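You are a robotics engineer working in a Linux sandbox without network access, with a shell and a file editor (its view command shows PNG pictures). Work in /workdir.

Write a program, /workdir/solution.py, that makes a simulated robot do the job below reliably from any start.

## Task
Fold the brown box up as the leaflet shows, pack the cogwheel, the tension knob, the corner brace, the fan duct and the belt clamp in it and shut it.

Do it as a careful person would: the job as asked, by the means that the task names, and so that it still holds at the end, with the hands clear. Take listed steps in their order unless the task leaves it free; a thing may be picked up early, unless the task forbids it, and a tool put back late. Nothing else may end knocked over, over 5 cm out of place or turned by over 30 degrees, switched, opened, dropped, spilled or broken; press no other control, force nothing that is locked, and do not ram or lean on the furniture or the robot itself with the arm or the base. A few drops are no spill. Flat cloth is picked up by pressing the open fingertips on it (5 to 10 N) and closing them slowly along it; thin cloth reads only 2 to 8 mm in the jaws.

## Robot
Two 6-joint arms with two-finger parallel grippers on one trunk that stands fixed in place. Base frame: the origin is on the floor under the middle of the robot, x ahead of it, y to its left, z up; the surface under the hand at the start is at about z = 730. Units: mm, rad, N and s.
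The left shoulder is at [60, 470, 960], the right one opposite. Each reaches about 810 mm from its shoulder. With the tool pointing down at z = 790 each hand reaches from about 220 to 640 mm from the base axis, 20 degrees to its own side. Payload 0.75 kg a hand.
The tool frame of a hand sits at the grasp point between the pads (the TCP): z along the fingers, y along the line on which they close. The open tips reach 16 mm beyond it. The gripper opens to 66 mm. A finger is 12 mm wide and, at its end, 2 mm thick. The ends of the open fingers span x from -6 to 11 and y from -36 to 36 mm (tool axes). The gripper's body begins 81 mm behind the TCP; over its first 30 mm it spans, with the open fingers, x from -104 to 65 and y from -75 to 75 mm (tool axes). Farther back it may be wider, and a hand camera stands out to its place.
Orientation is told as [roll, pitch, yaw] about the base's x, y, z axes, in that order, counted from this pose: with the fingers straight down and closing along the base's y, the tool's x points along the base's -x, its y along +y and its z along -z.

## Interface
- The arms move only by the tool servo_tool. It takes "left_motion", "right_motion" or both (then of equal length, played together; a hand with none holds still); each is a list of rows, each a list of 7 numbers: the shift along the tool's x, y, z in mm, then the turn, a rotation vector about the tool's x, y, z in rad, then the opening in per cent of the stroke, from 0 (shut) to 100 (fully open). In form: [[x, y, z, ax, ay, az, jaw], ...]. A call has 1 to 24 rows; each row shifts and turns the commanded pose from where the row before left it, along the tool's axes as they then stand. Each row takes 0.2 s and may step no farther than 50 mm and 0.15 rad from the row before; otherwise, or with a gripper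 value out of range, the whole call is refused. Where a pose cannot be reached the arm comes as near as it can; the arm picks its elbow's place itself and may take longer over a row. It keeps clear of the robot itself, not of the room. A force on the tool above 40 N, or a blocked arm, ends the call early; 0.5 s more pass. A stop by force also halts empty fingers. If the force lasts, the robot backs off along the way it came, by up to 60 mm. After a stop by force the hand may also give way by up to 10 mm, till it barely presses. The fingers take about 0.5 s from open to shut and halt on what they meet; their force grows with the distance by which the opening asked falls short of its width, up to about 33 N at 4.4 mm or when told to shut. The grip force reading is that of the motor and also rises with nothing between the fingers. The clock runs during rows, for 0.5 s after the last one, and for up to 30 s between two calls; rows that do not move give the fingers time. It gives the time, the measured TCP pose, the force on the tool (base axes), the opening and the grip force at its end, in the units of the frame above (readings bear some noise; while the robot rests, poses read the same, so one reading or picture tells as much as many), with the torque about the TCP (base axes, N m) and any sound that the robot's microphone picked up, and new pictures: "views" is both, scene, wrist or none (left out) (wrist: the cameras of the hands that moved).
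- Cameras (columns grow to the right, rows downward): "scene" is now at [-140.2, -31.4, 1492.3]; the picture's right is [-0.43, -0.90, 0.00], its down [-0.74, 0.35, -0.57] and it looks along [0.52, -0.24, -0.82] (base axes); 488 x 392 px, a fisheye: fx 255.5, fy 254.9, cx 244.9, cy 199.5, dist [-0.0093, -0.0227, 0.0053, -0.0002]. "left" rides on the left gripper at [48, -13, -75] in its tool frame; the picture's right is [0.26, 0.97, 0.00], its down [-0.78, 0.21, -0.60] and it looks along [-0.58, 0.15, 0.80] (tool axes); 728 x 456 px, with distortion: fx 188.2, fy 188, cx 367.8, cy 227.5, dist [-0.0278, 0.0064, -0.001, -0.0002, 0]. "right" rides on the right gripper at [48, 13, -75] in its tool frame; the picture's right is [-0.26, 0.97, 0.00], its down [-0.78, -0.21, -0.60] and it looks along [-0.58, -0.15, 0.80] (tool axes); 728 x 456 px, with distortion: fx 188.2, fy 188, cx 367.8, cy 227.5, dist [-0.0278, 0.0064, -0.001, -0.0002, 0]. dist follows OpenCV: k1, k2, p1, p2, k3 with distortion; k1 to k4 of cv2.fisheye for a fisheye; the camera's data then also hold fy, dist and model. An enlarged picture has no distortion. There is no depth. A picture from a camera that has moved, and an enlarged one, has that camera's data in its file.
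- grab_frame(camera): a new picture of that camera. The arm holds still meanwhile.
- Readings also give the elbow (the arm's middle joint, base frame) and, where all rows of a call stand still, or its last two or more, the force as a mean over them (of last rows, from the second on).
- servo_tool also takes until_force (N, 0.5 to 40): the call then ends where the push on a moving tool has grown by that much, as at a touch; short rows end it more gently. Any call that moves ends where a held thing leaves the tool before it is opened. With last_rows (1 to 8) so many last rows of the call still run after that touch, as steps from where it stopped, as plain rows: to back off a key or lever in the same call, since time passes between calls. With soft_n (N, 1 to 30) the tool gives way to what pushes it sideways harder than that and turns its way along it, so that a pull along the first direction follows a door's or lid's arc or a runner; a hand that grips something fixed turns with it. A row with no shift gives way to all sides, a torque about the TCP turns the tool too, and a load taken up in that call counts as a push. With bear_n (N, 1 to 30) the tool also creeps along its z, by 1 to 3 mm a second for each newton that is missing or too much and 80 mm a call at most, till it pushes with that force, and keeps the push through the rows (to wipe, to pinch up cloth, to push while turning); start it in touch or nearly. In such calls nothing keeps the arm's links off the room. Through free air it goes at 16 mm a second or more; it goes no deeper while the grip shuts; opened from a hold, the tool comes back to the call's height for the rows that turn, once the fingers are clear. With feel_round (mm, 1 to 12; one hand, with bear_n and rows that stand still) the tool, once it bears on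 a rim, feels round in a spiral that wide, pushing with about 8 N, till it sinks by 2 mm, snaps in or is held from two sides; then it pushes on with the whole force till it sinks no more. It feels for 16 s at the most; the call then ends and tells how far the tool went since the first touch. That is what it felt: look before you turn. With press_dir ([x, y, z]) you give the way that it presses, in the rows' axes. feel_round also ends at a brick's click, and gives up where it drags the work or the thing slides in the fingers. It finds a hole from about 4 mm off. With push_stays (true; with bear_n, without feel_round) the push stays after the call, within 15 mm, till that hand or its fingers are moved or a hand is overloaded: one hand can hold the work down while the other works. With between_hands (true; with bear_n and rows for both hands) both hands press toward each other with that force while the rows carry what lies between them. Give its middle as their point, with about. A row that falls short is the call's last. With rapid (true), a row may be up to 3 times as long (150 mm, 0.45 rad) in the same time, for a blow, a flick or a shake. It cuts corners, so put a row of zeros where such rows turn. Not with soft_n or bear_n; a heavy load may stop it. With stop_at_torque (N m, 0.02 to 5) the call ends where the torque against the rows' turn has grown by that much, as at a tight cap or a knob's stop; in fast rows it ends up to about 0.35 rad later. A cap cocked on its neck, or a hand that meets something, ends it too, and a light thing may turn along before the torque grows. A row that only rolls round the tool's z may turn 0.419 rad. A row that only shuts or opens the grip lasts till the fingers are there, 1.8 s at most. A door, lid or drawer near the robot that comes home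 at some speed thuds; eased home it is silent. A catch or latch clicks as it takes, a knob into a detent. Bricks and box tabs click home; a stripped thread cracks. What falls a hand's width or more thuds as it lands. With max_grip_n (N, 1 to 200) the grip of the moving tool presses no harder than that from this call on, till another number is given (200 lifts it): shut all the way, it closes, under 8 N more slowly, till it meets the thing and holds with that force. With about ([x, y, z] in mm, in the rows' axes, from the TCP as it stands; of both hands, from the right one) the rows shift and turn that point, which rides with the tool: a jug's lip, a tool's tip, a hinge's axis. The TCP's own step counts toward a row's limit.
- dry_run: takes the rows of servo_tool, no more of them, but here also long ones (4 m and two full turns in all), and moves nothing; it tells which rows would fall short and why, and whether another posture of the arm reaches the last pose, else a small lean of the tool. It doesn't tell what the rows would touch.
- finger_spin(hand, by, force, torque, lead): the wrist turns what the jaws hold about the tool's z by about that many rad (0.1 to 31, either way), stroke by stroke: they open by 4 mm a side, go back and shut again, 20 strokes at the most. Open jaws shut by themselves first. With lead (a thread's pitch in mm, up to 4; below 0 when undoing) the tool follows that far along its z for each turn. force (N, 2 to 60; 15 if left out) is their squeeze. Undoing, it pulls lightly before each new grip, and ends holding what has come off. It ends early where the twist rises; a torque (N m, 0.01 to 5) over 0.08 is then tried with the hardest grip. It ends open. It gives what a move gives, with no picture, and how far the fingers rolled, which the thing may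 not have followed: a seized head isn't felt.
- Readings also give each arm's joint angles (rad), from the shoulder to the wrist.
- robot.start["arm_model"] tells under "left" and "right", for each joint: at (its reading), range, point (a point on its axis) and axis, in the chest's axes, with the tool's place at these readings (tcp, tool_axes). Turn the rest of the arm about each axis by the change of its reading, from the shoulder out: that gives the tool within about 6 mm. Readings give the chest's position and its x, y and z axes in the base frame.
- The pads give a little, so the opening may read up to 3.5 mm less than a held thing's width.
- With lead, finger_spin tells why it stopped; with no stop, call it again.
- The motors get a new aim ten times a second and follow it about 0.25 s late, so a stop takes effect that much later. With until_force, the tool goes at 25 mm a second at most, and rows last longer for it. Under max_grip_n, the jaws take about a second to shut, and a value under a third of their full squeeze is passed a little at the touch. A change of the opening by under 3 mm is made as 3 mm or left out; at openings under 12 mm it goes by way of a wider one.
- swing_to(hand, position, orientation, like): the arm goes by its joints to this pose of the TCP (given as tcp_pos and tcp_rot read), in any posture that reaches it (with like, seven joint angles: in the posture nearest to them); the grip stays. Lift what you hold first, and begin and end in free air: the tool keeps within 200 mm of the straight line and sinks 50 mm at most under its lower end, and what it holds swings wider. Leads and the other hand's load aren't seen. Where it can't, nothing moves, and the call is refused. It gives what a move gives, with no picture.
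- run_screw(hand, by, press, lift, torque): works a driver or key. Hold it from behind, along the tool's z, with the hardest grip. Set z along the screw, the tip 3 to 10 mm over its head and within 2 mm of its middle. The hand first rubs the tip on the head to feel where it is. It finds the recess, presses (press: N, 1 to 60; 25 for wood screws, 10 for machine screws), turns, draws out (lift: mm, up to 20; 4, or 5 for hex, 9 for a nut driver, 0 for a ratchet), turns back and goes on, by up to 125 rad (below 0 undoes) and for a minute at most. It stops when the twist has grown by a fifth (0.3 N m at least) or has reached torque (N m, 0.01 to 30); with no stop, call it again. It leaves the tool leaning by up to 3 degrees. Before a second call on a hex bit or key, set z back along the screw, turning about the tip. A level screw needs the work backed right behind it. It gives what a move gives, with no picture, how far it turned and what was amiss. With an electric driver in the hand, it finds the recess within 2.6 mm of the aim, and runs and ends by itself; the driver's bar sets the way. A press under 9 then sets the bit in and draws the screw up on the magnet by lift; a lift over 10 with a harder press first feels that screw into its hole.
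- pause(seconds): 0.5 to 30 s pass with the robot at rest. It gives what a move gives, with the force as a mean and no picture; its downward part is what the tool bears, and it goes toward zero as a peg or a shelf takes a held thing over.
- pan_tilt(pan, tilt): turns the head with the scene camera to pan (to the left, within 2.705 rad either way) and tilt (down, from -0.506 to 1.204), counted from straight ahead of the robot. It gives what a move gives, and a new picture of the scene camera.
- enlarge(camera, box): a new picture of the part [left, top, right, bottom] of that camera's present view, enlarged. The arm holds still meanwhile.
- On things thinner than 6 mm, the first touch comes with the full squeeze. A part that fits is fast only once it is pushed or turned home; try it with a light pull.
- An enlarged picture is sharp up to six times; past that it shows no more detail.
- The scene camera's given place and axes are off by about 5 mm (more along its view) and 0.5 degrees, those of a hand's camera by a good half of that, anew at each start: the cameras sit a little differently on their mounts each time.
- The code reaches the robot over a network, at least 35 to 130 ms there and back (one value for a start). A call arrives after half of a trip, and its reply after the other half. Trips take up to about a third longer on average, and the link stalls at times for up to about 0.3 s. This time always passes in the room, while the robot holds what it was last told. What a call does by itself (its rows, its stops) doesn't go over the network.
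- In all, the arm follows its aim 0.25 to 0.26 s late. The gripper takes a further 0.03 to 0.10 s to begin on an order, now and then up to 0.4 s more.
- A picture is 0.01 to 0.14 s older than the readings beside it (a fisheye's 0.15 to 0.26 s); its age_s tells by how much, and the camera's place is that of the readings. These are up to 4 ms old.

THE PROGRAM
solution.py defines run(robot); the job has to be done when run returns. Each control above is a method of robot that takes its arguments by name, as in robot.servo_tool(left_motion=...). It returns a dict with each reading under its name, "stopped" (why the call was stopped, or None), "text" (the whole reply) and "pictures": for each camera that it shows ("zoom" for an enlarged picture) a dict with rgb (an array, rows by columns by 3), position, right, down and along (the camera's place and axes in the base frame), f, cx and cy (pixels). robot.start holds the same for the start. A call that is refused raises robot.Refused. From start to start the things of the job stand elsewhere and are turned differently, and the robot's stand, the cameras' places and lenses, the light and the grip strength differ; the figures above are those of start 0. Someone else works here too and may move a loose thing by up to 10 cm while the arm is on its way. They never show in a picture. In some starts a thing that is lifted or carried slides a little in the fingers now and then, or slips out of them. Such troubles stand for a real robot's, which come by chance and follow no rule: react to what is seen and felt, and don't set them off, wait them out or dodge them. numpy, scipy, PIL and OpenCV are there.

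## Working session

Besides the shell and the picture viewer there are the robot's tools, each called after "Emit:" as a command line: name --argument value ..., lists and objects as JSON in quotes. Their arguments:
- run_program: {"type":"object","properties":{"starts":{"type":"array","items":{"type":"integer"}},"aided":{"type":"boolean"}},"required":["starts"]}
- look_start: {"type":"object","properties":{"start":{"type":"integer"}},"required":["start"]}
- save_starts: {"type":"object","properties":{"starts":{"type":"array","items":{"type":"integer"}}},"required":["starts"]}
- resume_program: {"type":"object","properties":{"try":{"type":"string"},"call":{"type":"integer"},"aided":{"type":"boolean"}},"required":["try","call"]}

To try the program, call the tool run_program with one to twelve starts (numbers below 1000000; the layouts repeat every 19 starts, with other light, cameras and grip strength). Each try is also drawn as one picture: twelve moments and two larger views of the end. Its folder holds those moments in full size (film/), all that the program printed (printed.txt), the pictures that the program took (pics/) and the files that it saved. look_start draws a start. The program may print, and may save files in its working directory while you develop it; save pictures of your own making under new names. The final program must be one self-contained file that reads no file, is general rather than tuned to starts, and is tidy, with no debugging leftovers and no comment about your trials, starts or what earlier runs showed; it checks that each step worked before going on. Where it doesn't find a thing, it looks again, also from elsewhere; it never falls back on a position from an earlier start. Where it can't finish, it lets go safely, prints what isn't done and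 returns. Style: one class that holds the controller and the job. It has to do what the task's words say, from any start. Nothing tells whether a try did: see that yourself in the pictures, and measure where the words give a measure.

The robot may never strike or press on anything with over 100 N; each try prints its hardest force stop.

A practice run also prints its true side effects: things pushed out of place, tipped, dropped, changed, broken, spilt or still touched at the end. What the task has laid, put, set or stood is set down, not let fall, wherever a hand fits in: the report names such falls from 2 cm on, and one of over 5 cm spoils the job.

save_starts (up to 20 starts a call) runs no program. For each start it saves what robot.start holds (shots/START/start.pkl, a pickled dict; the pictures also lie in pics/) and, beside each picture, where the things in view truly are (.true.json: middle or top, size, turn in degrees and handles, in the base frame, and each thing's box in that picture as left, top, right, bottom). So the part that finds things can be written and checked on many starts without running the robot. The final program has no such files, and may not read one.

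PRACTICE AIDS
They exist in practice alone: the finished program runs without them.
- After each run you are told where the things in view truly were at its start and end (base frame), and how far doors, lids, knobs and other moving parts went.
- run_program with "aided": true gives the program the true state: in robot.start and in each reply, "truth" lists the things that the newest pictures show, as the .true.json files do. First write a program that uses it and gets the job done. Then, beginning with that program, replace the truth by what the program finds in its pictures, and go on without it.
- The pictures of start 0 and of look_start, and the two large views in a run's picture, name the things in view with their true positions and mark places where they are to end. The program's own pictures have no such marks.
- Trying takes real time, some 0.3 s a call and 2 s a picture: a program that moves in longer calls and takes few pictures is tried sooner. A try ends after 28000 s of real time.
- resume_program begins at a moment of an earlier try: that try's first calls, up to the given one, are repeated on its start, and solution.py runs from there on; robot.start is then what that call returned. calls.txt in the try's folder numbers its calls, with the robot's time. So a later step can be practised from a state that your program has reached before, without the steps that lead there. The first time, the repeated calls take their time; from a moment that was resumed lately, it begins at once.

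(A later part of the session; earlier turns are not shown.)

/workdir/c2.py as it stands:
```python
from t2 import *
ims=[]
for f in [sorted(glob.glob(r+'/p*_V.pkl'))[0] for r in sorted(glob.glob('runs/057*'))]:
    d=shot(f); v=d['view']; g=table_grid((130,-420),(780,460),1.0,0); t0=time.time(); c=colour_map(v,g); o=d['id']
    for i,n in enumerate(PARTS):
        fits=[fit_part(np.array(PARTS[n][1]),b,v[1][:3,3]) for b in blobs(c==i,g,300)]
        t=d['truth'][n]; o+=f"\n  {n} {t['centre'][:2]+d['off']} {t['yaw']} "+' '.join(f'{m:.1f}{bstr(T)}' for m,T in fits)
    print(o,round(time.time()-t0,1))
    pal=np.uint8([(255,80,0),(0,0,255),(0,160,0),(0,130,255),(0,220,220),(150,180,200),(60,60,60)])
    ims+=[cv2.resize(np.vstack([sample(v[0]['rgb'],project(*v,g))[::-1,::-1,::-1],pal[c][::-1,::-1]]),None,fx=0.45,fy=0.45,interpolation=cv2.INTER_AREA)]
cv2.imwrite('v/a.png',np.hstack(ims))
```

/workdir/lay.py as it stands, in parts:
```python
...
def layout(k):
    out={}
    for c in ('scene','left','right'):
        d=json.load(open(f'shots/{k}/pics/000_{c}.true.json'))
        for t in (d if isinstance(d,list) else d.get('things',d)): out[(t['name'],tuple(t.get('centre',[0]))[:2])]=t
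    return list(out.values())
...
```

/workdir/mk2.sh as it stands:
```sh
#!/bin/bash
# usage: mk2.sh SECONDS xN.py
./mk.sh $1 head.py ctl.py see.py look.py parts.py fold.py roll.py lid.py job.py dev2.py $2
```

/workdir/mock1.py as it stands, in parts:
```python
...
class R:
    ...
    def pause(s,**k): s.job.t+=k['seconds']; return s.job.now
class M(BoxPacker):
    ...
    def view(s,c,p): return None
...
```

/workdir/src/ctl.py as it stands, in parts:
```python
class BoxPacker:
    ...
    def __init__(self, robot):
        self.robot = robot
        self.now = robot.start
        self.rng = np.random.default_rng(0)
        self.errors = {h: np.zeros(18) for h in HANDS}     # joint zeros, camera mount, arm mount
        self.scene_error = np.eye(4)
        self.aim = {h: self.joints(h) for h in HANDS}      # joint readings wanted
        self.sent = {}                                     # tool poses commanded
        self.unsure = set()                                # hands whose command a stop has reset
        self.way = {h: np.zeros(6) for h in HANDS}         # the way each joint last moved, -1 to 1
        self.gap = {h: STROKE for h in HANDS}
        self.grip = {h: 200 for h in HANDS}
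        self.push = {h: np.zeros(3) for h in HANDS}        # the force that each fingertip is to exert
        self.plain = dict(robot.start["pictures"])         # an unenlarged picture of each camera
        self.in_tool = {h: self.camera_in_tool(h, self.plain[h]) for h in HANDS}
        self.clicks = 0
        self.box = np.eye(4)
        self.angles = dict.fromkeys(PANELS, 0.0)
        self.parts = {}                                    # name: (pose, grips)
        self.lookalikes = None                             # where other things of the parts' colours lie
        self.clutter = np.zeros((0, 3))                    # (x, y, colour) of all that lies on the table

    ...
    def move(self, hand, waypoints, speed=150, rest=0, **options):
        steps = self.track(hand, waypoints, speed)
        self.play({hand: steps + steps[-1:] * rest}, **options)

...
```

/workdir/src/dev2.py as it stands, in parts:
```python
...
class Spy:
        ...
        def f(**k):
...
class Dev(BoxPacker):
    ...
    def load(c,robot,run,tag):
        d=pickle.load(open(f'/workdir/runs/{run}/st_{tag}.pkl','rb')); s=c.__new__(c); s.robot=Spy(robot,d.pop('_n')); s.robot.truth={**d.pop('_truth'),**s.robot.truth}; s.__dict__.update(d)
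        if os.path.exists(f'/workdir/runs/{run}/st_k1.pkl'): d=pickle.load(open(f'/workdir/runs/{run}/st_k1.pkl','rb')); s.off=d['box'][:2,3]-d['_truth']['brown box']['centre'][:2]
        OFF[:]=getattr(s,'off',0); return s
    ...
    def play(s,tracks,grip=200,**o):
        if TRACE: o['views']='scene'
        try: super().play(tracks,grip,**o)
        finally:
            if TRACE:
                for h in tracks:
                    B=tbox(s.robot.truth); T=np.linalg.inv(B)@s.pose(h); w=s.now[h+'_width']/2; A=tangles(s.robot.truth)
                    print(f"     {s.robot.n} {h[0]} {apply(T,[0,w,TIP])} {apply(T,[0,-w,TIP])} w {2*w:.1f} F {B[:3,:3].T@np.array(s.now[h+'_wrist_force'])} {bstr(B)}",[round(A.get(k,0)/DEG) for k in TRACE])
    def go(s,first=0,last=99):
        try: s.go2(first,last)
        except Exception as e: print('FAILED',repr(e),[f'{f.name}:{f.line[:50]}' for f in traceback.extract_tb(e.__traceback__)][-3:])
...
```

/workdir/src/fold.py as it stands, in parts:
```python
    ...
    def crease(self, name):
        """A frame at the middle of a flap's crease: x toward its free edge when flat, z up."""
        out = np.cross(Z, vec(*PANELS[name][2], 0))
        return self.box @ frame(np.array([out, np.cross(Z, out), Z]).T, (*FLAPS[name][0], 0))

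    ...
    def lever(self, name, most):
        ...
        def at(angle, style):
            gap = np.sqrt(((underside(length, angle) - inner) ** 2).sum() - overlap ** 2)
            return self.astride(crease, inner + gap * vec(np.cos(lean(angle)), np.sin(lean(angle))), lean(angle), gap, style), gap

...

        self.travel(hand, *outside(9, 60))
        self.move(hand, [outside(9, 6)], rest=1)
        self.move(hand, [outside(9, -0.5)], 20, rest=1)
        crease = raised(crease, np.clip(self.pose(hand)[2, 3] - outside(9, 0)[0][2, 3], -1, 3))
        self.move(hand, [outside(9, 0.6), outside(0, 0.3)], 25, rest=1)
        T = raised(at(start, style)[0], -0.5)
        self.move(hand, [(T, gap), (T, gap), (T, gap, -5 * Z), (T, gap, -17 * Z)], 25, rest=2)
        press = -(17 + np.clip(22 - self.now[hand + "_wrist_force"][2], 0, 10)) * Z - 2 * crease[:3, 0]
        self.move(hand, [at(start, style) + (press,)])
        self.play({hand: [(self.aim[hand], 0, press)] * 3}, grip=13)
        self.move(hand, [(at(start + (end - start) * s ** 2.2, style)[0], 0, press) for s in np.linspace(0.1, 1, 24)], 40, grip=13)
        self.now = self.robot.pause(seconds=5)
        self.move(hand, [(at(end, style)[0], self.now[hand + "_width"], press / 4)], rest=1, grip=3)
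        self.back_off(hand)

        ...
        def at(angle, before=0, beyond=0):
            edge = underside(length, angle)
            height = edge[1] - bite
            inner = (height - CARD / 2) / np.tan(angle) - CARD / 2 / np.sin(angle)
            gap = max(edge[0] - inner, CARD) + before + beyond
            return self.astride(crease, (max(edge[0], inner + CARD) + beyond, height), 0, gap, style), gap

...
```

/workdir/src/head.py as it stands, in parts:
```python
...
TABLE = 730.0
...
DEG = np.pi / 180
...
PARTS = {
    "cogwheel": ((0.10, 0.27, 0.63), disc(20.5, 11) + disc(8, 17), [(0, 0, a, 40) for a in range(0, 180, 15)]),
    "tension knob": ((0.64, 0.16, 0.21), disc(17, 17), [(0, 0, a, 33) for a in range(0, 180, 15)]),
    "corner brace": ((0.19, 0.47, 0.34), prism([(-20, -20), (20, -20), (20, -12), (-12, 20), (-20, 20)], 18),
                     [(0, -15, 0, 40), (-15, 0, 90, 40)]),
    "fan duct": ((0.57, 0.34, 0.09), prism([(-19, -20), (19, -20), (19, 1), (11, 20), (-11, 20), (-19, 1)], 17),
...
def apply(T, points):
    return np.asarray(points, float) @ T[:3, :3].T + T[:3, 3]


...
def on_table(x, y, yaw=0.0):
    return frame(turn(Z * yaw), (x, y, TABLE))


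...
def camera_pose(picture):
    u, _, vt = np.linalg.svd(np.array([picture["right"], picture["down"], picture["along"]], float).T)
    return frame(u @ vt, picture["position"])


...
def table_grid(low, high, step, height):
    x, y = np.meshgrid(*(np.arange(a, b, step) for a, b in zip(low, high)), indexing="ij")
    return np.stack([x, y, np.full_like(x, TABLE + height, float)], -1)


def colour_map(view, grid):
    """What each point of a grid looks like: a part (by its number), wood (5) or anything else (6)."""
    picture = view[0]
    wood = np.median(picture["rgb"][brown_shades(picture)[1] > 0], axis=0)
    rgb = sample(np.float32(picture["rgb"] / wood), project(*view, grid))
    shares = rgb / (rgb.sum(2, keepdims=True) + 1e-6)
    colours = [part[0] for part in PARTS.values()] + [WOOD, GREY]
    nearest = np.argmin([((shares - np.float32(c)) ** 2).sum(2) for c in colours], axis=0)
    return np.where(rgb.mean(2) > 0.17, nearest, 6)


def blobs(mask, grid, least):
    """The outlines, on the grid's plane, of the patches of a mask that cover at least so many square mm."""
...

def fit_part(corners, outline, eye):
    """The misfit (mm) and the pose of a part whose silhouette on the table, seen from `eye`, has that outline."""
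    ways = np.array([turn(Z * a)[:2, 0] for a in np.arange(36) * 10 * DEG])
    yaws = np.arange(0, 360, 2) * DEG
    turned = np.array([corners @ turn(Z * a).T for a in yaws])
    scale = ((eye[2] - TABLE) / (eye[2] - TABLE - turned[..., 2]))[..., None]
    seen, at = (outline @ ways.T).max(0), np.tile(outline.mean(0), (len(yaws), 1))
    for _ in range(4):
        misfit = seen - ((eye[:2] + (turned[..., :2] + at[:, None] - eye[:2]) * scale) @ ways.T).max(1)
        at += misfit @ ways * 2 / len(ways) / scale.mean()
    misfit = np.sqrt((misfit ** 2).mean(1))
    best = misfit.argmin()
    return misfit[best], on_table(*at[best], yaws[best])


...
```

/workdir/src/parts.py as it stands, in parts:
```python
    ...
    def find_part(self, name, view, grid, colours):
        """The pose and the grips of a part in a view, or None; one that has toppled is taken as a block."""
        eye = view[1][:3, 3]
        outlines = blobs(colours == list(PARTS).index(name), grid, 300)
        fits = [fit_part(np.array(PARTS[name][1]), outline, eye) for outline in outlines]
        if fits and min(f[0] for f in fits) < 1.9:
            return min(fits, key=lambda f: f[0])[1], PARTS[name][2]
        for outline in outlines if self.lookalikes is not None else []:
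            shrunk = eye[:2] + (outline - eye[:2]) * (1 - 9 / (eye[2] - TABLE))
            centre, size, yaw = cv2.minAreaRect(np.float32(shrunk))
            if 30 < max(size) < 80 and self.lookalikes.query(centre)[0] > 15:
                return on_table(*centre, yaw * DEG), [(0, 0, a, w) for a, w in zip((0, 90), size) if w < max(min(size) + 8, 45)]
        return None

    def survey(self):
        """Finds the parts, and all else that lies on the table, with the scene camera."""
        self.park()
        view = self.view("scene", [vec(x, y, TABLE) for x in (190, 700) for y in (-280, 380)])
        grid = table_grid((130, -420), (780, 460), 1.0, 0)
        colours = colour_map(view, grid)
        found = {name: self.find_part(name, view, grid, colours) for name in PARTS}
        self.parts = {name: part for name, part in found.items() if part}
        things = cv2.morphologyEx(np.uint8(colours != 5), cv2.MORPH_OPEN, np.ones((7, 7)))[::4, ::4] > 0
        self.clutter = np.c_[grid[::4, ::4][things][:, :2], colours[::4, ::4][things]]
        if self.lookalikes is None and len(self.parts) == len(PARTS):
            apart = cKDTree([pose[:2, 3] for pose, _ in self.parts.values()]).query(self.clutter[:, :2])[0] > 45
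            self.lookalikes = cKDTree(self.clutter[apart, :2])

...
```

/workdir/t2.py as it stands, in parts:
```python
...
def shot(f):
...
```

View /workdir/v/a.png

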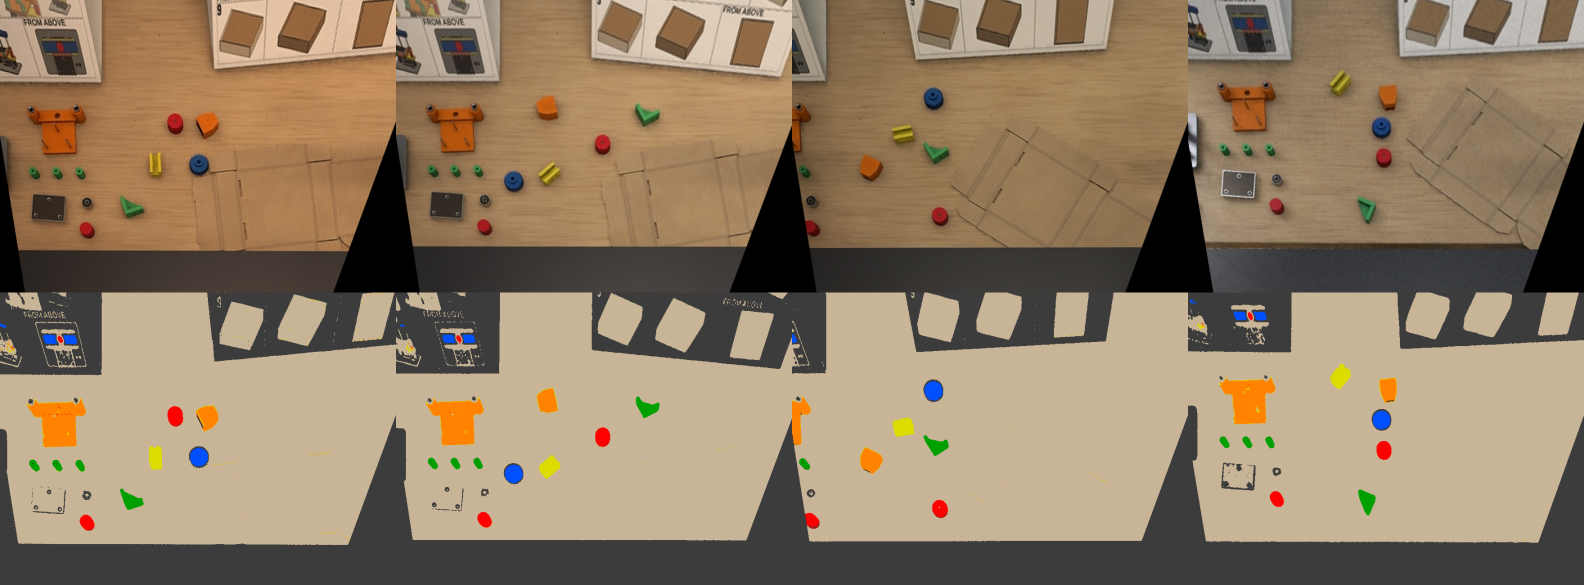

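```bash
cd /workdir
python3 - <<'E'
p='src/head.py'; s=open(p).read()
s=s.replace('''def fit_part(corners, outline, eye):
    """The misfit (mm) and the pose of a part whose silhouette on the table, seen from `eye`, has that outline."""
''','''def fit_part(corners, outline, view):
    """The misfit (mm) and the pose of a part whose silhouette on the table has that outline."""
    eye = view[1][:3, 3]
    blur = 1.3 * np.linalg.norm(eye - (*outline[0], TABLE)) / view[0]["f"]
''').replace("seen, at = (outline @ ways.T).max(0),","seen, at = (outline @ ways.T).max(0) + blur,")
s=s.replace("return np.where(rgb.mean(2) > 0.17, nearest, 6)","return np.where(rgb.mean(2) > np.where(nearest == 5, 0.55, 0.17), nearest, 6)")
open(p,'w').write(s)
p='src/parts.py'; s=open(p).read()
a=s.index("        eye = view[1]"); b=s.index("    def survey")
s=s[:a]+'''        eye, number = view[1][:3, 3], list(PARTS).index(name)
        others = cKDTree(self.others[self.others[:, 2] == number, :2])
        outlines = [o for o in blobs(colours == number, grid, 300) if others.query((o.min(0) + o.max(0)) / 2)[0] > 10]
        fits = [fit_part(np.array(PARTS[name][1]), outline, view) for outline in outlines]
        if fits and min(f[0] for f in fits) < 2.6:
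            return min(fits, key=lambda f: f[0])[1], PARTS[name][2]
        for outline in outlines if len(self.others) else []:
            centre, size, yaw = cv2.minAreaRect(np.float32(eye[:2] + (outline - eye[:2]) * (1 - 9 / (eye[2] - TABLE))))
            if 28 < max(size) < 75:
                return on_table(*centre, yaw * DEG), [(0, 0, a, w) for a, w in zip((0, 90), size) if w < max(min(size) + 8, 45)]
        return None

'''+s[b:]
s=s.replace("if self.lookalikes is None and","if not len(self.others) and").replace("self.lookalikes = cKDTree(self.clutter[apart, :2])","self.others = self.clutter[apart]")
open(p,'w').write(s)
p='src/ctl.py'; s=open(p).read()
s=s.replace("        self.lookalikes = None                             # where other things of the parts' colours lie\n","")
s=s.replace("lies on the table\n","lies on the table\n        self.others = np.zeros((0, 3))                     # the same of the things that aren't part of the job\n")
open(p,'w').write(s)
E
sed -i 's/b,v\[1\]\[:3,3\])/b,v)/; s/o+=f"\\n  {n}.*/o+=" | "+" ".join(f"{m:.1f}" for m,T in sorted(fits,key=lambda f:f[0])[:2])/' c2.py; python3 c2.py
cat > c3.py <<'E'
from t2 import *
from lay import layout
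for k in range(19):
    st=pickle.load(open(f'shots/{k}/start.pkl','rb')); b=[t for t in layout(k) if t['name']=='brown box'][0]; B=on_table(*b['centre'][:2],np.radians(b['yaw']-180))
    pic=st['pictures']['scene']; v=(pic,camera_pose(pic)); g=table_grid((60,-200),(400,200),4.,0); c=colour_map(v,g)
    e=np.median([g[np.argmax(c[:,j]==5),0,0] for j in range(c.shape[1])]); print(k,int(e),int(apply(B,(0,-55,0))[0]-e),end=' | ')
E
python3 c3.py
```

```text
057/1/0023 | 1.3 8.7 | 0.9 2.1 | 0.8 14.4 | 0.8 37.3 | 1.0 0.3
057/10/0023 | 1.5 9.4 | 0.6 2.4 | 1.0 14.6 | 0.7 36.3 | 0.9 0.3
057/17/0023 | 1.3 | 0.8 3.4 | 0.7 14.5 | 1.1 17.0 | 1.0 0.3
057/6/0023 | 1.5 9.6 | 0.5 2.6 | 1.0 14.6 | 1.2 35.5 | 0.9 0.3
0 240 91 | 1 212 116 | 2 236 137 | 3 232 59 | 4 232 103 | 5 232 95 | 6 240 161 | 7 232 201 | 8 240 56 | 9 236 159 | 10 228 102 | 11 228 115 | 12 236 64 | 13 220 100 | 14 224 134 | 15 220 83 | 16 236 52 | 17 220 91 | 18 240 154 | 
```

```bash
cd /workdir; python3 - <<'E'
p='src/fold.py'; s=open(p).read()
a=s.index("        press = -(17"); b=s.index("        self.now = self.robot.pause(seconds=5)")
s=s[:a]+'''        press = -(17 + np.clip(22 - self.now[hand + "_wrist_force"][2], 0, 10)) * Z + OUT * crease[:3, 0]
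        self.move(hand, [at(start, style) + (press,)])
        self.play({hand: [(self.aim[hand], max(gap - LIM, 0), press)] * 3}, grip=13)
        way = [at(start + (end - start) * s ** 2.2, style) for s in np.linspace(0.1, 1, 24)]
        self.move(hand, [(T, max(gap - LIM, 0), press) for T, gap in way], 40, grip=13)
'''+s[b:]
open(p,'w').write(s)
E
cat > src/x22.py <<'E'
TRUST=True
N=int(os.getcwd().split('start')[-1]); OUT,LIM={0:(-2,12),1:(2,12),2:(4,99)}[N//19%3]; print('variant',OUT,LIM)
def run(robot):
    Dev(robot).go(0,3)
E
./mk2.sh 1800 x22.py
```

```text
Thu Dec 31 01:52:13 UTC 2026
```

Emit:
run_program --starts '[6,16,25,29,48,54]' --aided true

```text
start 6: the program ran to its end; ended at 405 s after 177 calls; force stops 0; side effects: none; picture: runs/058_start6/film.png
truly, at the start (base frame, mm): brown box middle [434.0, -216.0, 731.0], turned 144.0 degrees; cogwheel middle [492.0, 30.0, 738.0], turned 18.0 degrees; brown box inside top [433.0, -217.0, 733.0], turned 144.0 degrees; tension knob middle [423.0, 24.0, 738.0], turned 28.0 degrees; corner brace middle [307.0, 68.0, 739.0], turned 67.0 degrees; fan duct middle [555.0, 14.0, 738.0], turned 97.0 degrees; belt clamp middle [587.0, 120.0, 738.0], turned 140.0 degrees; top bearing middle [375.0, 260.0, 735.0], turned -90.0 degrees; hand knob middle [315.0, 260.0, 739.0], turned -90.0 degrees; bed spacer middle [440.0, 275.0, 738.0], turned -90.0 degrees; bed spacer middle [440.0, 325.0, 738.0], turned -90.0 degrees; bed plate middle [365.0, 345.0, 734.0], turned -94.0 degrees; bed spacer middle [440.0, 375.0, 738.0], turned -90.0 degrees; brown box right side middle [345.0, -152.0, 731.0], turned to -0.0 degrees (shut 90.0, open 0.0); bed arm middle [532.0, 324.0, 744.0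], turned -88.0 degrees; brown box right back ear middle [285.0, -236.0, 731.0], turned to 0.0 degrees (shut 90.0, open 0.0)
truly, at the end (base frame, mm): brown box middle [409.0, -162.0, 732.0], turned 180.0 degrees; cogwheel middle [518.0, 201.0, 738.0], turned 11.0 degrees; brown box inside top [409.0, -164.0, 733.0], turned 180.0 degrees; tension knob middle [321.0, 161.0, 738.0], turned 22.0 degrees; corner brace middle [307.0, 68.0, 739.0], turned 67.0 degrees; fan duct middle [555.0, 14.0, 738.0], turned 97.0 degrees; belt clamp middle [587.0, 120.0, 738.0], turned 140.0 degrees; brown box right lid wing middle [309.0, -368.0, 732.0], turned to 0.0 degrees (shut 90.0, open 0.0); bed plate middle [365.0, 345.0, 734.0], turned -94.0 degrees; brown box right back ear middle [316.0, -265.0, 754.0], turned to -12.7 degrees (shut 90.0, open 0.0); brown box lid middle [408.0, -365.0, 731.0], turned to 0.0 degrees (shut 90.0, open 0.0); brown box lid flap middle [408.0, -460.0, 732.0], turned to 0.0 degrees (shut 90.0, open 0.0); top bridge middle [320.0, 510.0, 738.0], turned -88.0 degrees; hand knob middle [315.0, 260.0, 739.0], turned -90.0 degrees; brown box back wall middle [408.0, -266.0, 731.0], turned to -0.0 degrees (shut 90.0, open 0.0); lift base middle [460.0, 510.0, 755.0], turned -90.0 degrees
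truly, parts that move: brown box right side turns from 90 (shut) to 0 (open) degrees: -0 at the start, -0.1 to 148 on the way, 88.2 at the end; brown box right back ear turns from 90 (shut) to 0 (open) degrees: 0 at the start, -27.8 to 0.6 on the way, -12.7 at the end; brown box lid turns from 90 (shut) to 0 (open) degrees: -0 at the start, -0 to -0 on the way, 0 at the end; brown box left lid wing turns from 90 (shut) to 0 (open) degrees: 0 at the start, 0 to 0 on the way, 0 at the end; brown box lid flap turns from 90 (shut) to 0 (open) degrees: 0 at the start, 0 to 0 on the way, 0 at the end; brown box back wall turns from 90 (shut) to 0 (open) degrees: -0 at the start, -0.7 to 0.2 on the way, -0 at the end; brown box right lid wing turns from 90 (shut) to 0 (open) degrees: 0 at the start, 0 to 0 on the way, 0 at the end; brown box front wall turns from 90 (shut) to 0 (open) degrees: -0 at the start, -0 to 0.4 on the way, 0 at the end

start 16: the program ran to its end; ended at 351 s after 149 calls; force stops 0; side effects: none; picture: runs/058_start16/film.png
truly, at the start (base frame, mm): brown box middle [295.0, -123.0, 731.0], turned 173.0 degrees; cogwheel middle [490.0, 151.0, 738.0], turned 41.0 degrees; brown box inside top [295.0, -125.0, 733.0], turned 173.0 degrees; tension knob middle [471.0, 63.0, 738.0], turned 164.0 degrees; corner brace middle [336.0, 131.0, 739.0], turned -38.0 degrees; fan duct middle [414.0, 153.0, 738.0], turned -152.0 degrees; belt clamp middle [299.0, 295.0, 738.0], turned 168.0 degrees; brown box front wall middle [307.0, -20.0, 731.0], turned to -0.0 degrees (shut 90.0, open 0.0); brown box left front ear middle [416.0, -30.0, 731.0], turned to -0.0 degrees (shut 90.0, open 0.0); brown box wall top middle [311.0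, 6.0, 731.0], turned to -0.0 degrees (shut 90.0, open 0.0); brown box left side middle [404.0, -136.0, 731.0], turned to 0.0 degrees (shut 90.0, open 0.0); brown box inner wall middle [314.0, 31.0, 731.0], turned to -0.0 degrees (shut 90.0, open 0.0); brown box right front ear middle [200.0, -4.0, 731.0], turned to -0.0 degrees (shut 90.0, open 0.0); brown box right side middle [187.0, -110.0, 731.0], turned to -0.0 degrees (shut 90.0, open 0.0); brown box back wall middle [283.0, -227.0, 731.0], turned to -0.0 degrees (shut 90.0, open 0.0); brown box left back ear middle [391.0, -239.0, 731.0], turned to 0.0 degrees (shut 90.0, open 0.0)
truly, at the end (base frame, mm): brown box middle [392.0, -163.0, 732.0], turned -180.0 degrees; cogwheel middle [490.0, 151.0, 738.0], turned 41.0 degrees; brown box inside top [392.0, -164.0, 733.0], turned -180.0 degrees; tension knob middle [471.0, 63.0, 738.0], turned 164.0 degrees; corner brace middle [336.0, 131.0, 739.0], turned -38.0 degrees; fan duct middle [414.0, 153.0, 738.0], turned -152.0 degrees; belt clamp middle [299.0, 295.0, 738.0], turned 168.0 degrees; brown box right lid wing middle [293.0, -369.0, 732.0], turned to 0.0 degrees (shut 90.0, open 0.0); top bearing middle [275.0, 410.0, 735.0], turned -90.0 degrees; brown box lid middle [393.0, -366.0, 732.0], turned to -0.0 degrees (shut 90.0, open 0.0); brown box lid flap middle [393.0, -460.0, 732.0], turned to 0.0 degrees (shut 90.0, open 0.0); brown box right back ear middle [294.0, -263.0, 754.0], turned to -29.5 degrees (shut 90.0, open 0.0); stepper driver middle [285.0, -535.0, 742.0], turned -81.0 degrees; bed plate middle [265.0, 495.0, 734.0], turned -94.0 degrees; bed arm middle [432.0, 474.0, 744.0], turned -88.0 degrees; stepper driver middle [225.0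, -535.0, 742.0], turned -82.0 degrees
truly, parts that move: brown box front wall turns from 90 (shut) to 0 (open) degrees: -0 at the start, -0 to 0.4 on the way, 0 at the end; brown box left front ear turns from 90 (shut) to 0 (open) degrees: -0 at the start, -19.1 to -0 on the way, -6.6 at the end; brown box wall top turns from 90 (shut) to 0 (open) degrees: -0 at the start, -0 to -0 on the way, -0 at the end; brown box left side turns from 90 (shut) to 0 (open) degrees: 0 at the start, 0 to 144.7 on the way, 85.8 at the end; brown box inner wall turns from 90 (shut) to 0 (open) degrees: -0 at the start, -0 to -0 on the way, 0 at the end; brown box right front ear turns from 90 (shut) to 0 (open) degrees: -0 at the start, -57.5 to 0.1 on the way, -29.1 at the end; brown box right side turns from 90 (shut) to 0 (open) degrees: -0 at the start, -0 to 156.1 on the way, 92.7 at the end; brown box back wall turns from 90 (shut) to 0 (open) degrees: -0 at the start, -0.6 to 0.2 on the way, 0 at the end

start 25: the program ran to its end; ended at 406 s after 176 calls; force stops 0; side effects: none; picture: runs/058_start25/film.png
truly, at the start (base frame, mm): brown box middle [434.0, -216.0, 731.0], turned 144.0 degrees; cogwheel middle [492.0, 30.0, 738.0], turned 18.0 degrees; brown box inside top [433.0, -217.0, 733.0], turned 144.0 degrees; tension knob middle [423.0, 24.0, 738.0], turned 28.0 degrees; corner brace middle [307.0, 68.0, 739.0], turned 67.0 degrees; fan duct middle [555.0, 14.0, 738.0], turned 97.0 degrees; belt clamp middle [587.0, 120.0, 738.0], turned 140.0 degrees; hand knob middle [315.0, 260.0, 739.0], turned -90.0 degrees; top bearing middle [375.0, 260.0, 735.0], turned -90.0 degrees; brown box right side middle [345.0, -152.0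, 731.0], turned to -0.0 degrees (shut 90.0, open 0.0); brown box right back ear middle [285.0, -236.0, 731.0], turned to 0.0 degrees (shut 90.0, open 0.0); bed spacer middle [440.0, 275.0, 738.0], turned -90.0 degrees; brown box right front ear middle [408.0, -66.0, 731.0], turned to -0.0 degrees (shut 90.0, open 0.0); brown box back wall middle [373.0, -301.0, 731.0], turned to -0.0 degrees (shut 90.0, open 0.0); brown box right lid wing middle [232.0, -325.0, 731.0], turned to 0.0 degrees (shut 90.0, open 0.0); bed spacer middle [440.0, 325.0, 738.0], turned -90.0 degrees
truly, at the end (base frame, mm): brown box middle [405.0, -170.0, 732.0], turned 178.0 degrees; cogwheel middle [521.0, 198.0, 738.0], turned -20.0 degrees; brown box inside top [405.0, -171.0, 733.0], turned 178.0 degrees; tension knob middle [322.0, 159.0, 738.0], turned 66.0 degrees; corner brace middle [307.0, 68.0, 739.0], turned 67.0 degrees; fan duct middle [555.0, 14.0, 738.0], turned 97.0 degrees; belt clamp middle [587.0, 120.0, 738.0], turned 140.0 degrees; brown box right lid wing middle [299.0, -372.0, 732.0], turned to 0.0 degrees (shut 90.0, open 0.0); brown box lid middle [398.0, -373.0, 731.0], turned to 0.0 degrees (shut 90.0, open 0.0); brown box right back ear middle [311.0, -270.0, 754.0], turned to -5.7 degrees (shut 90.0, open 0.0); bed plate middle [365.0, 345.0, 734.0], turned -94.0 degrees; brown box lid flap middle [395.0, -467.0, 732.0], turned to 0.0 degrees (shut 90.0, open 0.0); top bridge middle [320.0, 510.0, 738.0], turned -88.0 degrees; hand knob middle [315.0, 260.0, 739.0], turned -90.0 degrees; brown box back wall middle [401.0, -274.0, 731.0], turned to -0.0 degrees (shut 90.0, open 0.0); brown box left lid wing middle [497.0, -379.0, 732.0], turned to 0.2 degrees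 (shut 90.0, open 0.0)
truly, parts that move: brown box right side turns from 90 (shut) to 0 (open) degrees: -0 at the start, -0 to 143.8 on the way, 85.7 at the end; brown box right back ear turns from 90 (shut) to 0 (open) degrees: 0 at the start, -17.4 to 0.2 on the way, -5.7 at the end; brown box right front ear turns from 90 (shut) to 0 (open) degrees: -0 at the start, -17 to -0 on the way, -5.2 at the end; brown box back wall turns from 90 (shut) to 0 (open) degrees: -0 at the start, -0.6 to 0.3 on the way, -0 at the end; brown box right lid wing turns from 90 (shut) to 0 (open) degrees: 0 at the start, 0 to 0 on the way, 0 at the end; brown box lid turns from 90 (shut) to 0 (open) degrees: -0 at the start, -0.1 to -0 on the way, 0 at the end; brown box left lid wing turns from 90 (shut) to 0 (open) degrees: 0 at the start, 0 to 0.2 on the way, 0.2 at the end; brown box lid flap turns from 90 (shut) to 0 (open) degrees: 0 at the start, 0 to 0 on the way, 0 at the end

start 29: the program ran to its end; ended at 465 s after 209 calls; force stops 1, the hardest at 40 N; side effects: none; picture: runs/058_start29/film.png
truly, at the start (base frame, mm): brown box middle [321.0, -185.0, 731.0], turned -170.0 degrees; cogwheel middle [368.0, 197.0, 738.0], turned 84.0 degrees; brown box inside top [322.0, -187.0, 733.0], turned -170.0 degrees; tension knob middle [448.0, 0.0, 738.0], turned -81.0 degrees; corner brace middle [520.0, -98.0, 739.0], turned -62.0 degrees; fan duct middle [527.0, 123.0, 738.0], turned 13.0 degrees; belt clamp middle [382.0, 117.0, 738.0], turned 131.0 degrees; bed spacer middle [390.0, 275.0, 738.0], turned -90.0 degrees; top bearing middle [325.0, 260.0, 735.0], turned -90.0 degrees; hand knob middle [265.0, 260.0, 739.0], turned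 -90.0 degrees; brown box left back ear middle [446.0, -268.0, 731.0], turned to 0.0 degrees (shut 90.0, open 0.0); brown box back wall middle [339.0, -288.0, 731.0], turned to -0.0 degrees (shut 90.0, open 0.0); bed spacer middle [390.0, 325.0, 738.0], turned -90.0 degrees; brown box left side middle [429.0, -166.0, 731.0], turned to 0.0 degrees (shut 90.0, open 0.0); bed arm middle [482.0, 324.0, 744.0], turned -88.0 degrees; brown box inner wall middle [295.0, -32.0, 731.0], turned to -0.0 degrees (shut 90.0, open 0.0)
truly, at the end (base frame, mm): brown box middle [389.0, -167.0, 732.0], turned -180.0 degrees; cogwheel middle [368.0, 197.0, 738.0], turned 84.0 degrees; brown box inside top [389.0, -169.0, 733.0], turned -180.0 degrees; tension knob middle [475.0, 197.0, 738.0], turned -61.0 degrees; corner brace middle [296.0, 78.0, 739.0], turned -31.0 degrees; fan duct middle [527.0, 123.0, 738.0], turned 13.0 degrees; belt clamp middle [382.0, 117.0, 738.0], turned 131.0 degrees; brown box right lid wing middle [292.0, -374.0, 732.0], turned to 0.0 degrees (shut 90.0, open 0.0); bed plate middle [315.0, 345.0, 734.0], turned -94.0 degrees; brown box lid middle [391.0, -370.0, 732.0], turned to -0.0 degrees (shut 90.0, open 0.0); brown box right back ear middle [297.0, -271.0, 754.0], turned to -12.0 degrees (shut 90.0, open 0.0); brown box lid flap middle [391.0, -465.0, 732.0], turned to 0.0 degrees (shut 90.0, open 0.0); top bridge middle [270.0, 510.0, 738.0], turned -88.0 degrees; lift base middle [410.0, 510.0, 755.0], turned -90.0 degrees; hand knob middle [265.0, 260.0, 739.0], turned -90.0 degrees; brown box back wall middle [390.0, -271.0, 732.0], turned to 0.0 degrees (shut 90.0, open 0.0)
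truly, parts that move: brown box left back ear turns from 90 (shut) to 0 (open) degrees: 0 at the start, -34.4 to 0 on the way, -15.3 at the end; brown box back wall turns from 90 (shut) to 0 (open) degrees: -0 at the start, -0.8 to 0.4 on the way, 0 at the end; brown box left side turns from 90 (shut) to 0 (open) degrees: 0 at the start, 0 to 149.9 on the way, 88.8 at the end; brown box inner wall turns from 90 (shut) to 0 (open) degrees: -0 at the start, -0 to -0 on the way, -0 at the end; brown box lid turns from 90 (shut) to 0 (open) degrees: -0 at the start, -0.1 to -0 on the way, -0 at the end; brown box right lid wing turns from 90 (shut) to 0 (open) degrees: 0 at the start, 0 to 0 on the way, 0 at the end; brown box lid flap turns from 90 (shut) to 0 (open) degrees: 0 at the start, 0 to 0 on the way, 0 at the end; brown box front wall turns from 90 (shut) to 0 (open) degrees: -0 at the start, -0 to 0.5 on the way, 0.1 at the end

start 48: the program ran to its end; ended at 591 s after 257 calls; force stops 0; side effects: none; picture: runs/058_start48/film.png
truly, at the start (base frame, mm): brown box middle [321.0, -185.0, 731.0], turned -170.0 degrees; cogwheel middle [368.0, 197.0, 738.0], turned 84.0 degrees; brown box inside top [322.0, -187.0, 733.0], turned -170.0 degrees; tension knob middle [448.0, 0.0, 738.0], turned -81.0 degrees; corner brace middle [520.0, -98.0, 739.0], turned -62.0 degrees; fan duct middle [527.0, 123.0, 738.0], turned 13.0 degrees; belt clamp middle [382.0, 117.0, 738.0], turned 131.0 degrees; brown box back wall middle [339.0, -288.0, 731.0], turned to -0.0 degrees (shut 90.0, open 0.0); brown box left side middle [429.0, -166.0, 731.0], turned to 0.0 degrees (shut 90.0, open 0.0); brown box left back ear middle [446.0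, -268.0, 731.0], turned to 0.0 degrees (shut 90.0, open 0.0); brown box inner wall middle [295.0, -32.0, 731.0], turned to -0.0 degrees (shut 90.0, open 0.0); top bearing middle [325.0, 260.0, 735.0], turned -90.0 degrees; hand knob middle [265.0, 260.0, 739.0], turned -90.0 degrees; brown box right side middle [214.0, -204.0, 731.0], turned to -0.0 degrees (shut 90.0, open 0.0); brown box wall top middle [299.0, -57.0, 731.0], turned to -0.0 degrees (shut 90.0, open 0.0); brown box right back ear middle [232.0, -306.0, 731.0], turned to 0.0 degrees (shut 90.0, open 0.0)
truly, at the end (base frame, mm): brown box middle [354.0, -207.0, 732.0], turned -178.0 degrees; cogwheel middle [368.0, 197.0, 738.0], turned 84.0 degrees; brown box inside top [354.0, -209.0, 733.0], turned -178.0 degrees; tension knob middle [476.0, 198.0, 738.0], turned -96.0 degrees; corner brace middle [293.0, 114.0, 739.0], turned -30.0 degrees; fan duct middle [527.0, 123.0, 738.0], turned 13.0 degrees; belt clamp middle [382.0, 117.0, 738.0], turned 131.0 degrees; brown box left side middle [461.0, -203.0, 741.0], turned to 25.4 degrees (shut 90.0, open 0.0); brown box left front ear middle [457.0, -96.0, 741.0], turned to 0.0 degrees (shut 90.0, open 0.0); brown box left back ear middle [465.0, -306.0, 741.0], turned to 0.1 degrees (shut 90.0, open 0.0); brown box front wall middle [350.0, -103.0, 732.0], turned to 0.1 degrees (shut 90.0, open 0.0); brown box back wall middle [358.0, -311.0, 732.0], turned to -0.0 degrees (shut 90.0, open 0.0); brown box wall top middle [349.0, -77.0, 732.0], turned to -0.0 degrees (shut 90.0, open 0.0); brown box inner wall middle [348.0, -51.0, 732.0], turned to -0.0 degrees (shut 90.0, open 0.0); brown box right side middle [245.0, -211.0, 732.0], turned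 to 0.0 degrees (shut 90.0, open 0.0); brown box left lid wing middle [462.0, -409.0, 732.0], turned to 0.0 degrees (shut 90.0, open 0.0)
truly, parts that move: brown box back wall turns from 90 (shut) to 0 (open) degrees: -0 at the start, -0 to 0.1 on the way, -0 at the end; brown box left side turns from 90 (shut) to 0 (open) degrees: 0 at the start, 0 to 49.8 on the way, 25.4 at the end; brown box left back ear turns from 90 (shut) to 0 (open) degrees: 0 at the start, 0 to 0.1 on the way, 0.1 at the end; brown box inner wall turns from 90 (shut) to 0 (open) degrees: -0 at the start, -0 to -0 on the way, -0 at the end; brown box right side turns from 90 (shut) to 0 (open) degrees: -0 at the start, -0 to -0 on the way, 0 at the end; brown box wall top turns from 90 (shut) to 0 (open) degrees: -0 at the start, -0 to -0 on the way, -0 at the end; brown box right back ear turns from 90 (shut) to 0 (open) degrees: 0 at the start, 0 to 0 on the way, 0 at the end; brown box lid turns from 90 (shut) to 0 (open) degrees: -0 at the start, -0 to -0 on the way, -0 at the end

start 54: the program ran to its end; ended at 460 s after 211 calls; force stops 0; side effects: none; picture: runs/058_start54/film.png
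truly, at the start (base frame, mm): brown box middle [295.0, -123.0, 731.0], turned 173.0 degrees; cogwheel middle [490.0, 151.0, 738.0], turned 41.0 degrees; brown box inside top [295.0, -125.0, 733.0], turned 173.0 degrees; tension knob middle [471.0, 63.0, 738.0], turned 164.0 degrees; corner brace middle [336.0, 131.0, 739.0], turned -38.0 degrees; fan duct middle [414.0, 153.0, 738.0], turned -152.0 degrees; belt clamp middle [299.0, 295.0, 738.0], turned 168.0 degrees; brown box front wall middle [307.0, -20.0, 731.0], turned to -0.0 degrees (shut 90.0, open 0.0); brown box wall top middle [311.0, 6.0, 731.0], turned to -0.0 degrees (shut 90.0, open 0.0); brown box inner wall middle [314.0, 31.0, 731.0], turned to -0.0 degrees (shut 90.0, open 0.0); brown box right front ear middle [200.0, -4.0, 731.0], turned to -0.0 degrees (shut 90.0, open 0.0); brown box right side middle [187.0, -110.0, 731.0], turned to -0.0 degrees (shut 90.0, open 0.0); brown box left front ear middle [416.0, -30.0, 731.0], turned to -0.0 degrees (shut 90.0, open 0.0); brown box left side middle [404.0, -136.0, 731.0], turned to 0.0 degrees (shut 90.0, open 0.0); bed spacer middle [340.0, 425.0, 738.0], turned -90.0 degrees; brown box back wall middle [283.0, -227.0, 731.0], turned to -0.0 degrees (shut 90.0, open 0.0)
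truly, at the end (base frame, mm): brown box middle [364.0, -163.0, 732.0], turned -179.0 degrees; cogwheel middle [490.0, 151.0, 738.0], turned 41.0 degrees; brown box inside top [364.0, -165.0, 733.0], turned -179.0 degrees; tension knob middle [471.0, 63.0, 738.0], turned 164.0 degrees; corner brace middle [336.0, 131.0, 739.0], turned -38.0 degrees; fan duct middle [414.0, 153.0, 738.0], turned -152.0 degrees; belt clamp middle [299.0, 295.0, 738.0], turned 168.0 degrees; brown box right side middle [255.0, -165.0, 732.0], turned to 0.0 degrees (shut 90.0, open 0.0); brown box right back ear middle [257.0, -269.0, 732.0], turned to 0.3 degrees (shut 90.0, open 0.0); brown box right front ear middle [253.0, -59.0, 732.0], turned to 0.0 degrees (shut 90.0, open 0.0); brown box back wall middle [366.0, -267.0, 732.0], turned to -0.0 degrees (shut 90.0, open 0.0); brown box front wall middle [362.0, -59.0, 732.0], turned to 0.0 degrees (shut 90.0, open 0.0); brown box wall top middle [362.0, -33.0, 732.0], turned to -0.0 degrees (shut 90.0, open 0.0); brown box left side middle [453.0, -161.0, 754.0], turned to 85.2 degrees (shut 90.0, open 0.0); brown box inner wall middle [361.0, -7.0, 732.0], turned to -0.0 degrees (shut 90.0, open 0.0); brown box right lid wing middle [269.0, -371.0, 732.0], turned to 0.0 degrees (shut 90.0, open 0.0)
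truly, parts that move: brown box front wall turns from 90 (shut) to 0 (open) degrees: -0 at the start, -0 to 0.1 on the way, 0 at the end; brown box wall top turns from 90 (shut) to 0 (open) degrees: -0 at the start, -0 to -0 on the way, -0 at the end; brown box inner wall turns from 90 (shut) to 0 (open) degrees: -0 at the start, -0 to -0 on the way, -0 at the end; brown box right front ear turns from 90 (shut) to 0 (open) degrees: -0 at the start, -0 to 0.1 on the way, 0 at the end; brown box right side turns from 90 (shut) to 0 (open) degrees: -0 at the start, -0 to 0.3 on the way, 0 at the end; brown box left front ear turns from 90 (shut) to 0 (open) degrees: -0 at the start, -17 to -0 on the way, -4.4 at the end; brown box left side turns from 90 (shut) to 0 (open) degrees: 0 at the start, 0 to 143.9 on the way, 85.2 at the end; brown box back wall turns from 90 (shut) to 0 (open) degrees: -0 at the start, -0.1 to 0.2 on the way, -0 at the end
```

```bash
cd /workdir; ./lg 058 0 3 | sed 's/> [0-9]* lever side. /L /g; s/(call [0-9]*, cpu [0-9]*)//; s/\.0)/)/g' | grep -v "^== 0" | cut -c1-520
```

```text
##### 058_start16  variant -2 12
== 1 clearing the box's way 
== 2 the far side  (297,-121,-7) [0] L (288,-121,-7) [17] L (277,-120,-7) [29] > 58 stand_up side+ (275,-123,-7) [86]
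== 3 the near side  (275,-123,-7) [0] > 79 shift (388,-159,0) [0] L (398,-158,-1) [20] L (416,-159,-3) [28] > 122 shift (392,-161,0) [28] > 131 stand_up side- (394,-161,0) [93] END {'front': 0, 'front ear+': -7, 'top': 0, 'side+': 86, 'inner': 0, 'front ear-': -29, 'side-': 93, 'back': 0, 'back ear+': -7, 'wing+': 0, 'flap': 0, 'lid': 0, 'back ear-': -30, 'wing-': 0}
##### 058_start25  variant 2 12
== 1 clearing the box's way  > 23 carry cogwheel left tilt 20 w 40 from (490,31,-128) to [515.3 202.7 752.1]
cogwheel:  (491,32,-112) (array([490.6,  31.4]), 18.0, 0) > 35 carry tension knob left tilt 0 w 33 from (422,25,-4) to [320. 160. 751.]
tension knob:  (422,26,-68) (array([421.6,  25.4]), 28.0, 0)
== 2 the far side  (433,-215,-36) [0] L (426,-212,-35) [14] L (416,-208,-35) [25] L (401,-201,-35) [33] > 98 stand_up side+ (398,-201,-35) [85]
== 3 the near side  (398,-201,-35) [0] > 119 shift (389,-165,0) [0] L (393,-166,-1) [15] L (401,-167,-2) [31] > 160 stand_up side- (404,-169,-2) [86] END {'side-': 86, 'back ear-': -6, 'front ear-': -5, 'back': 0, 'wing-': 0, 'lid': 0, 'wing+': 0, 'flap': 0, 'back ear+': -1, 'front': 0, 'side+': 84, 'top': 0, 'inner': 0, 'front ear+': -1}
##### 058_start29  variant 2 12
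== 1 clearing the box's way  > 23 carry tension knob left tilt 10 w 33 from (454,4,-126) to [477.6 201.4 751.8]
tension knob:  (453,4,-108) (array([452.6,   3.3]), -81.0, 0) > 35 carry corner brace right tilt 0 w 40 from (526,-94,-62) to [292.5  67.  751. ]
corner brace:  (526,-94,-62) (array([524.6, -94.7]), -62.0, 0)
== 2 the far side  (326,-182,10) [0] L (321,-184,10) [17] L !! 77 (right hand):  40 N STOP lever self.move(hand, [(T, max(gap - LIM, 0), press) for T, gap in (312,-187,11) [26] L (296,-194,12) [35] > 102 stand_up side+ (293,-196,13) [89]
== 3 the near side  (293,-196,13) [0] > 124 shift (389,-162,1) [0] L (394,-162,0) [0] L (403,-162,-1) [18] L (412,-162,-2) [32] > 183 shift (393,-164,0) [32] > 192 stand_up side- (394,-164,0) [88] END {'back ear+': -15, 'back': 0, 'side+': 89, 'inner': 0, 'lid': 0, 'wing-': 0, 'flap': 0, 'front': 0, 'side-': 88, 'top': 0, 'front ear+': -15, 'back ear-': -12, 'front ear-': -12, 'wing+': 0}
##### 058_start48  variant 4 99
== 1 clearing the box's way  > 23 carry tension knob left tilt 10 w 33 from (456,4,42) to [477.6 201.4 751.8]
tension knob:  (454,4,-108) (array([455.2,   2.2]), -81.0, 0) > 35 carry corner brace right tilt 10 w 40 from (529,-95,-62) to [291.1 104.6 751.8]
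corner brace:  (528,-95,-62) (array([527.2, -95.8]), -62.0, 0)
== 2 the far side  (328,-183,10) [0] L (335,-184,9) [0] L (340,-185,8) [0] L (345,-187,7) [0] L (352,-188,6) [0] L (359,-189,6) [0] L (367,-191,5) [0] L (376,-193,4) [0] L (382,-195,3) [0] L (388,-197,3) [2] L (388,-200,2) [7] L (374,-202,2) [15] L FAILED Unfinished('the side+ panel is not folded') ["go2:s.save(f'k{k}'); print(f'== {k} {n} (call {s.robot", '<lambda>:("the far side", lambda: self.raise_flap("side+", ', 'raise_flap:raise Unfinished(f"the {name} panel is not folded"']
##### 058_start54  variant 4 99
== 1 clearing the box's way 
== 2 the far side  (302,-120,-7) [0] L (307,-125,-8) [13] L (297,-125,-8) [24] L (284,-126,-8) [31] > 74 stand_up side+ (284,-128,-8) [86]
== 3 the near side  (284,-128,-8) [0] > 95 shift (392,-159,0) [0] L (381,-159,0) [0] L (371,-160,1) [0] L :: 138 ["right hand out of reach, approached as far as the arm can: row 2 (row 2: the arm would meet the robot's body; short by 20.0 mm and 0.0 rad)"] STOP lever self.move(hand, [outside(9, 6)], rest=1) out of reach (371,-160,1) [0] L :: 146 ["right hand out of reach, approached as far as the arm can: row 2 (row 2: the arm would meet the robot's body; short by 21.0 mm and 0.0 rad)"] STOP lever self.move(hand, [
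##### 058_start6  variant -2 12
== 1 clearing the box's way  > 23 carry cogwheel left tilt 10 w 40 from (492,29,-108) to [517.6 201.4 751.8]
cogwheel:  (492,30,-98) (array([489.4,  30.5]), 18.0, 0) > 35 carry tension knob left tilt 0 w 33 from (423,23,158) to [320. 160. 751.]
tension knob:  (422,25,-68) (array([420.4,  24.5]), 28.0, 0)
== 2 the far side  (431,-215,-36) [0] L (422,-210,-36) [17] L (412,-204,-36) [28] > 82 stand_up side+ (407,-205,-35) [85]
== 3 the near side  (407,-205,-35) [0] > 103 shift (387,-163,0) [0] L (392,-164,0) [0] L (398,-163,0) [21] L (407,-162,-1) [35] > 160 stand_up side- (406,-161,0) [88] END {'side-': 88, 'back ear-': -13, 'lid': 0, 'wing+': 0, 'flap': 0, 'back': 0, 'wing-': 0, 'front': 0, 'top': 0, 'side+': 84, 'front ear-': -12, 'inner': 0, 'front ear+': -1, 'back ear+': -1}
```

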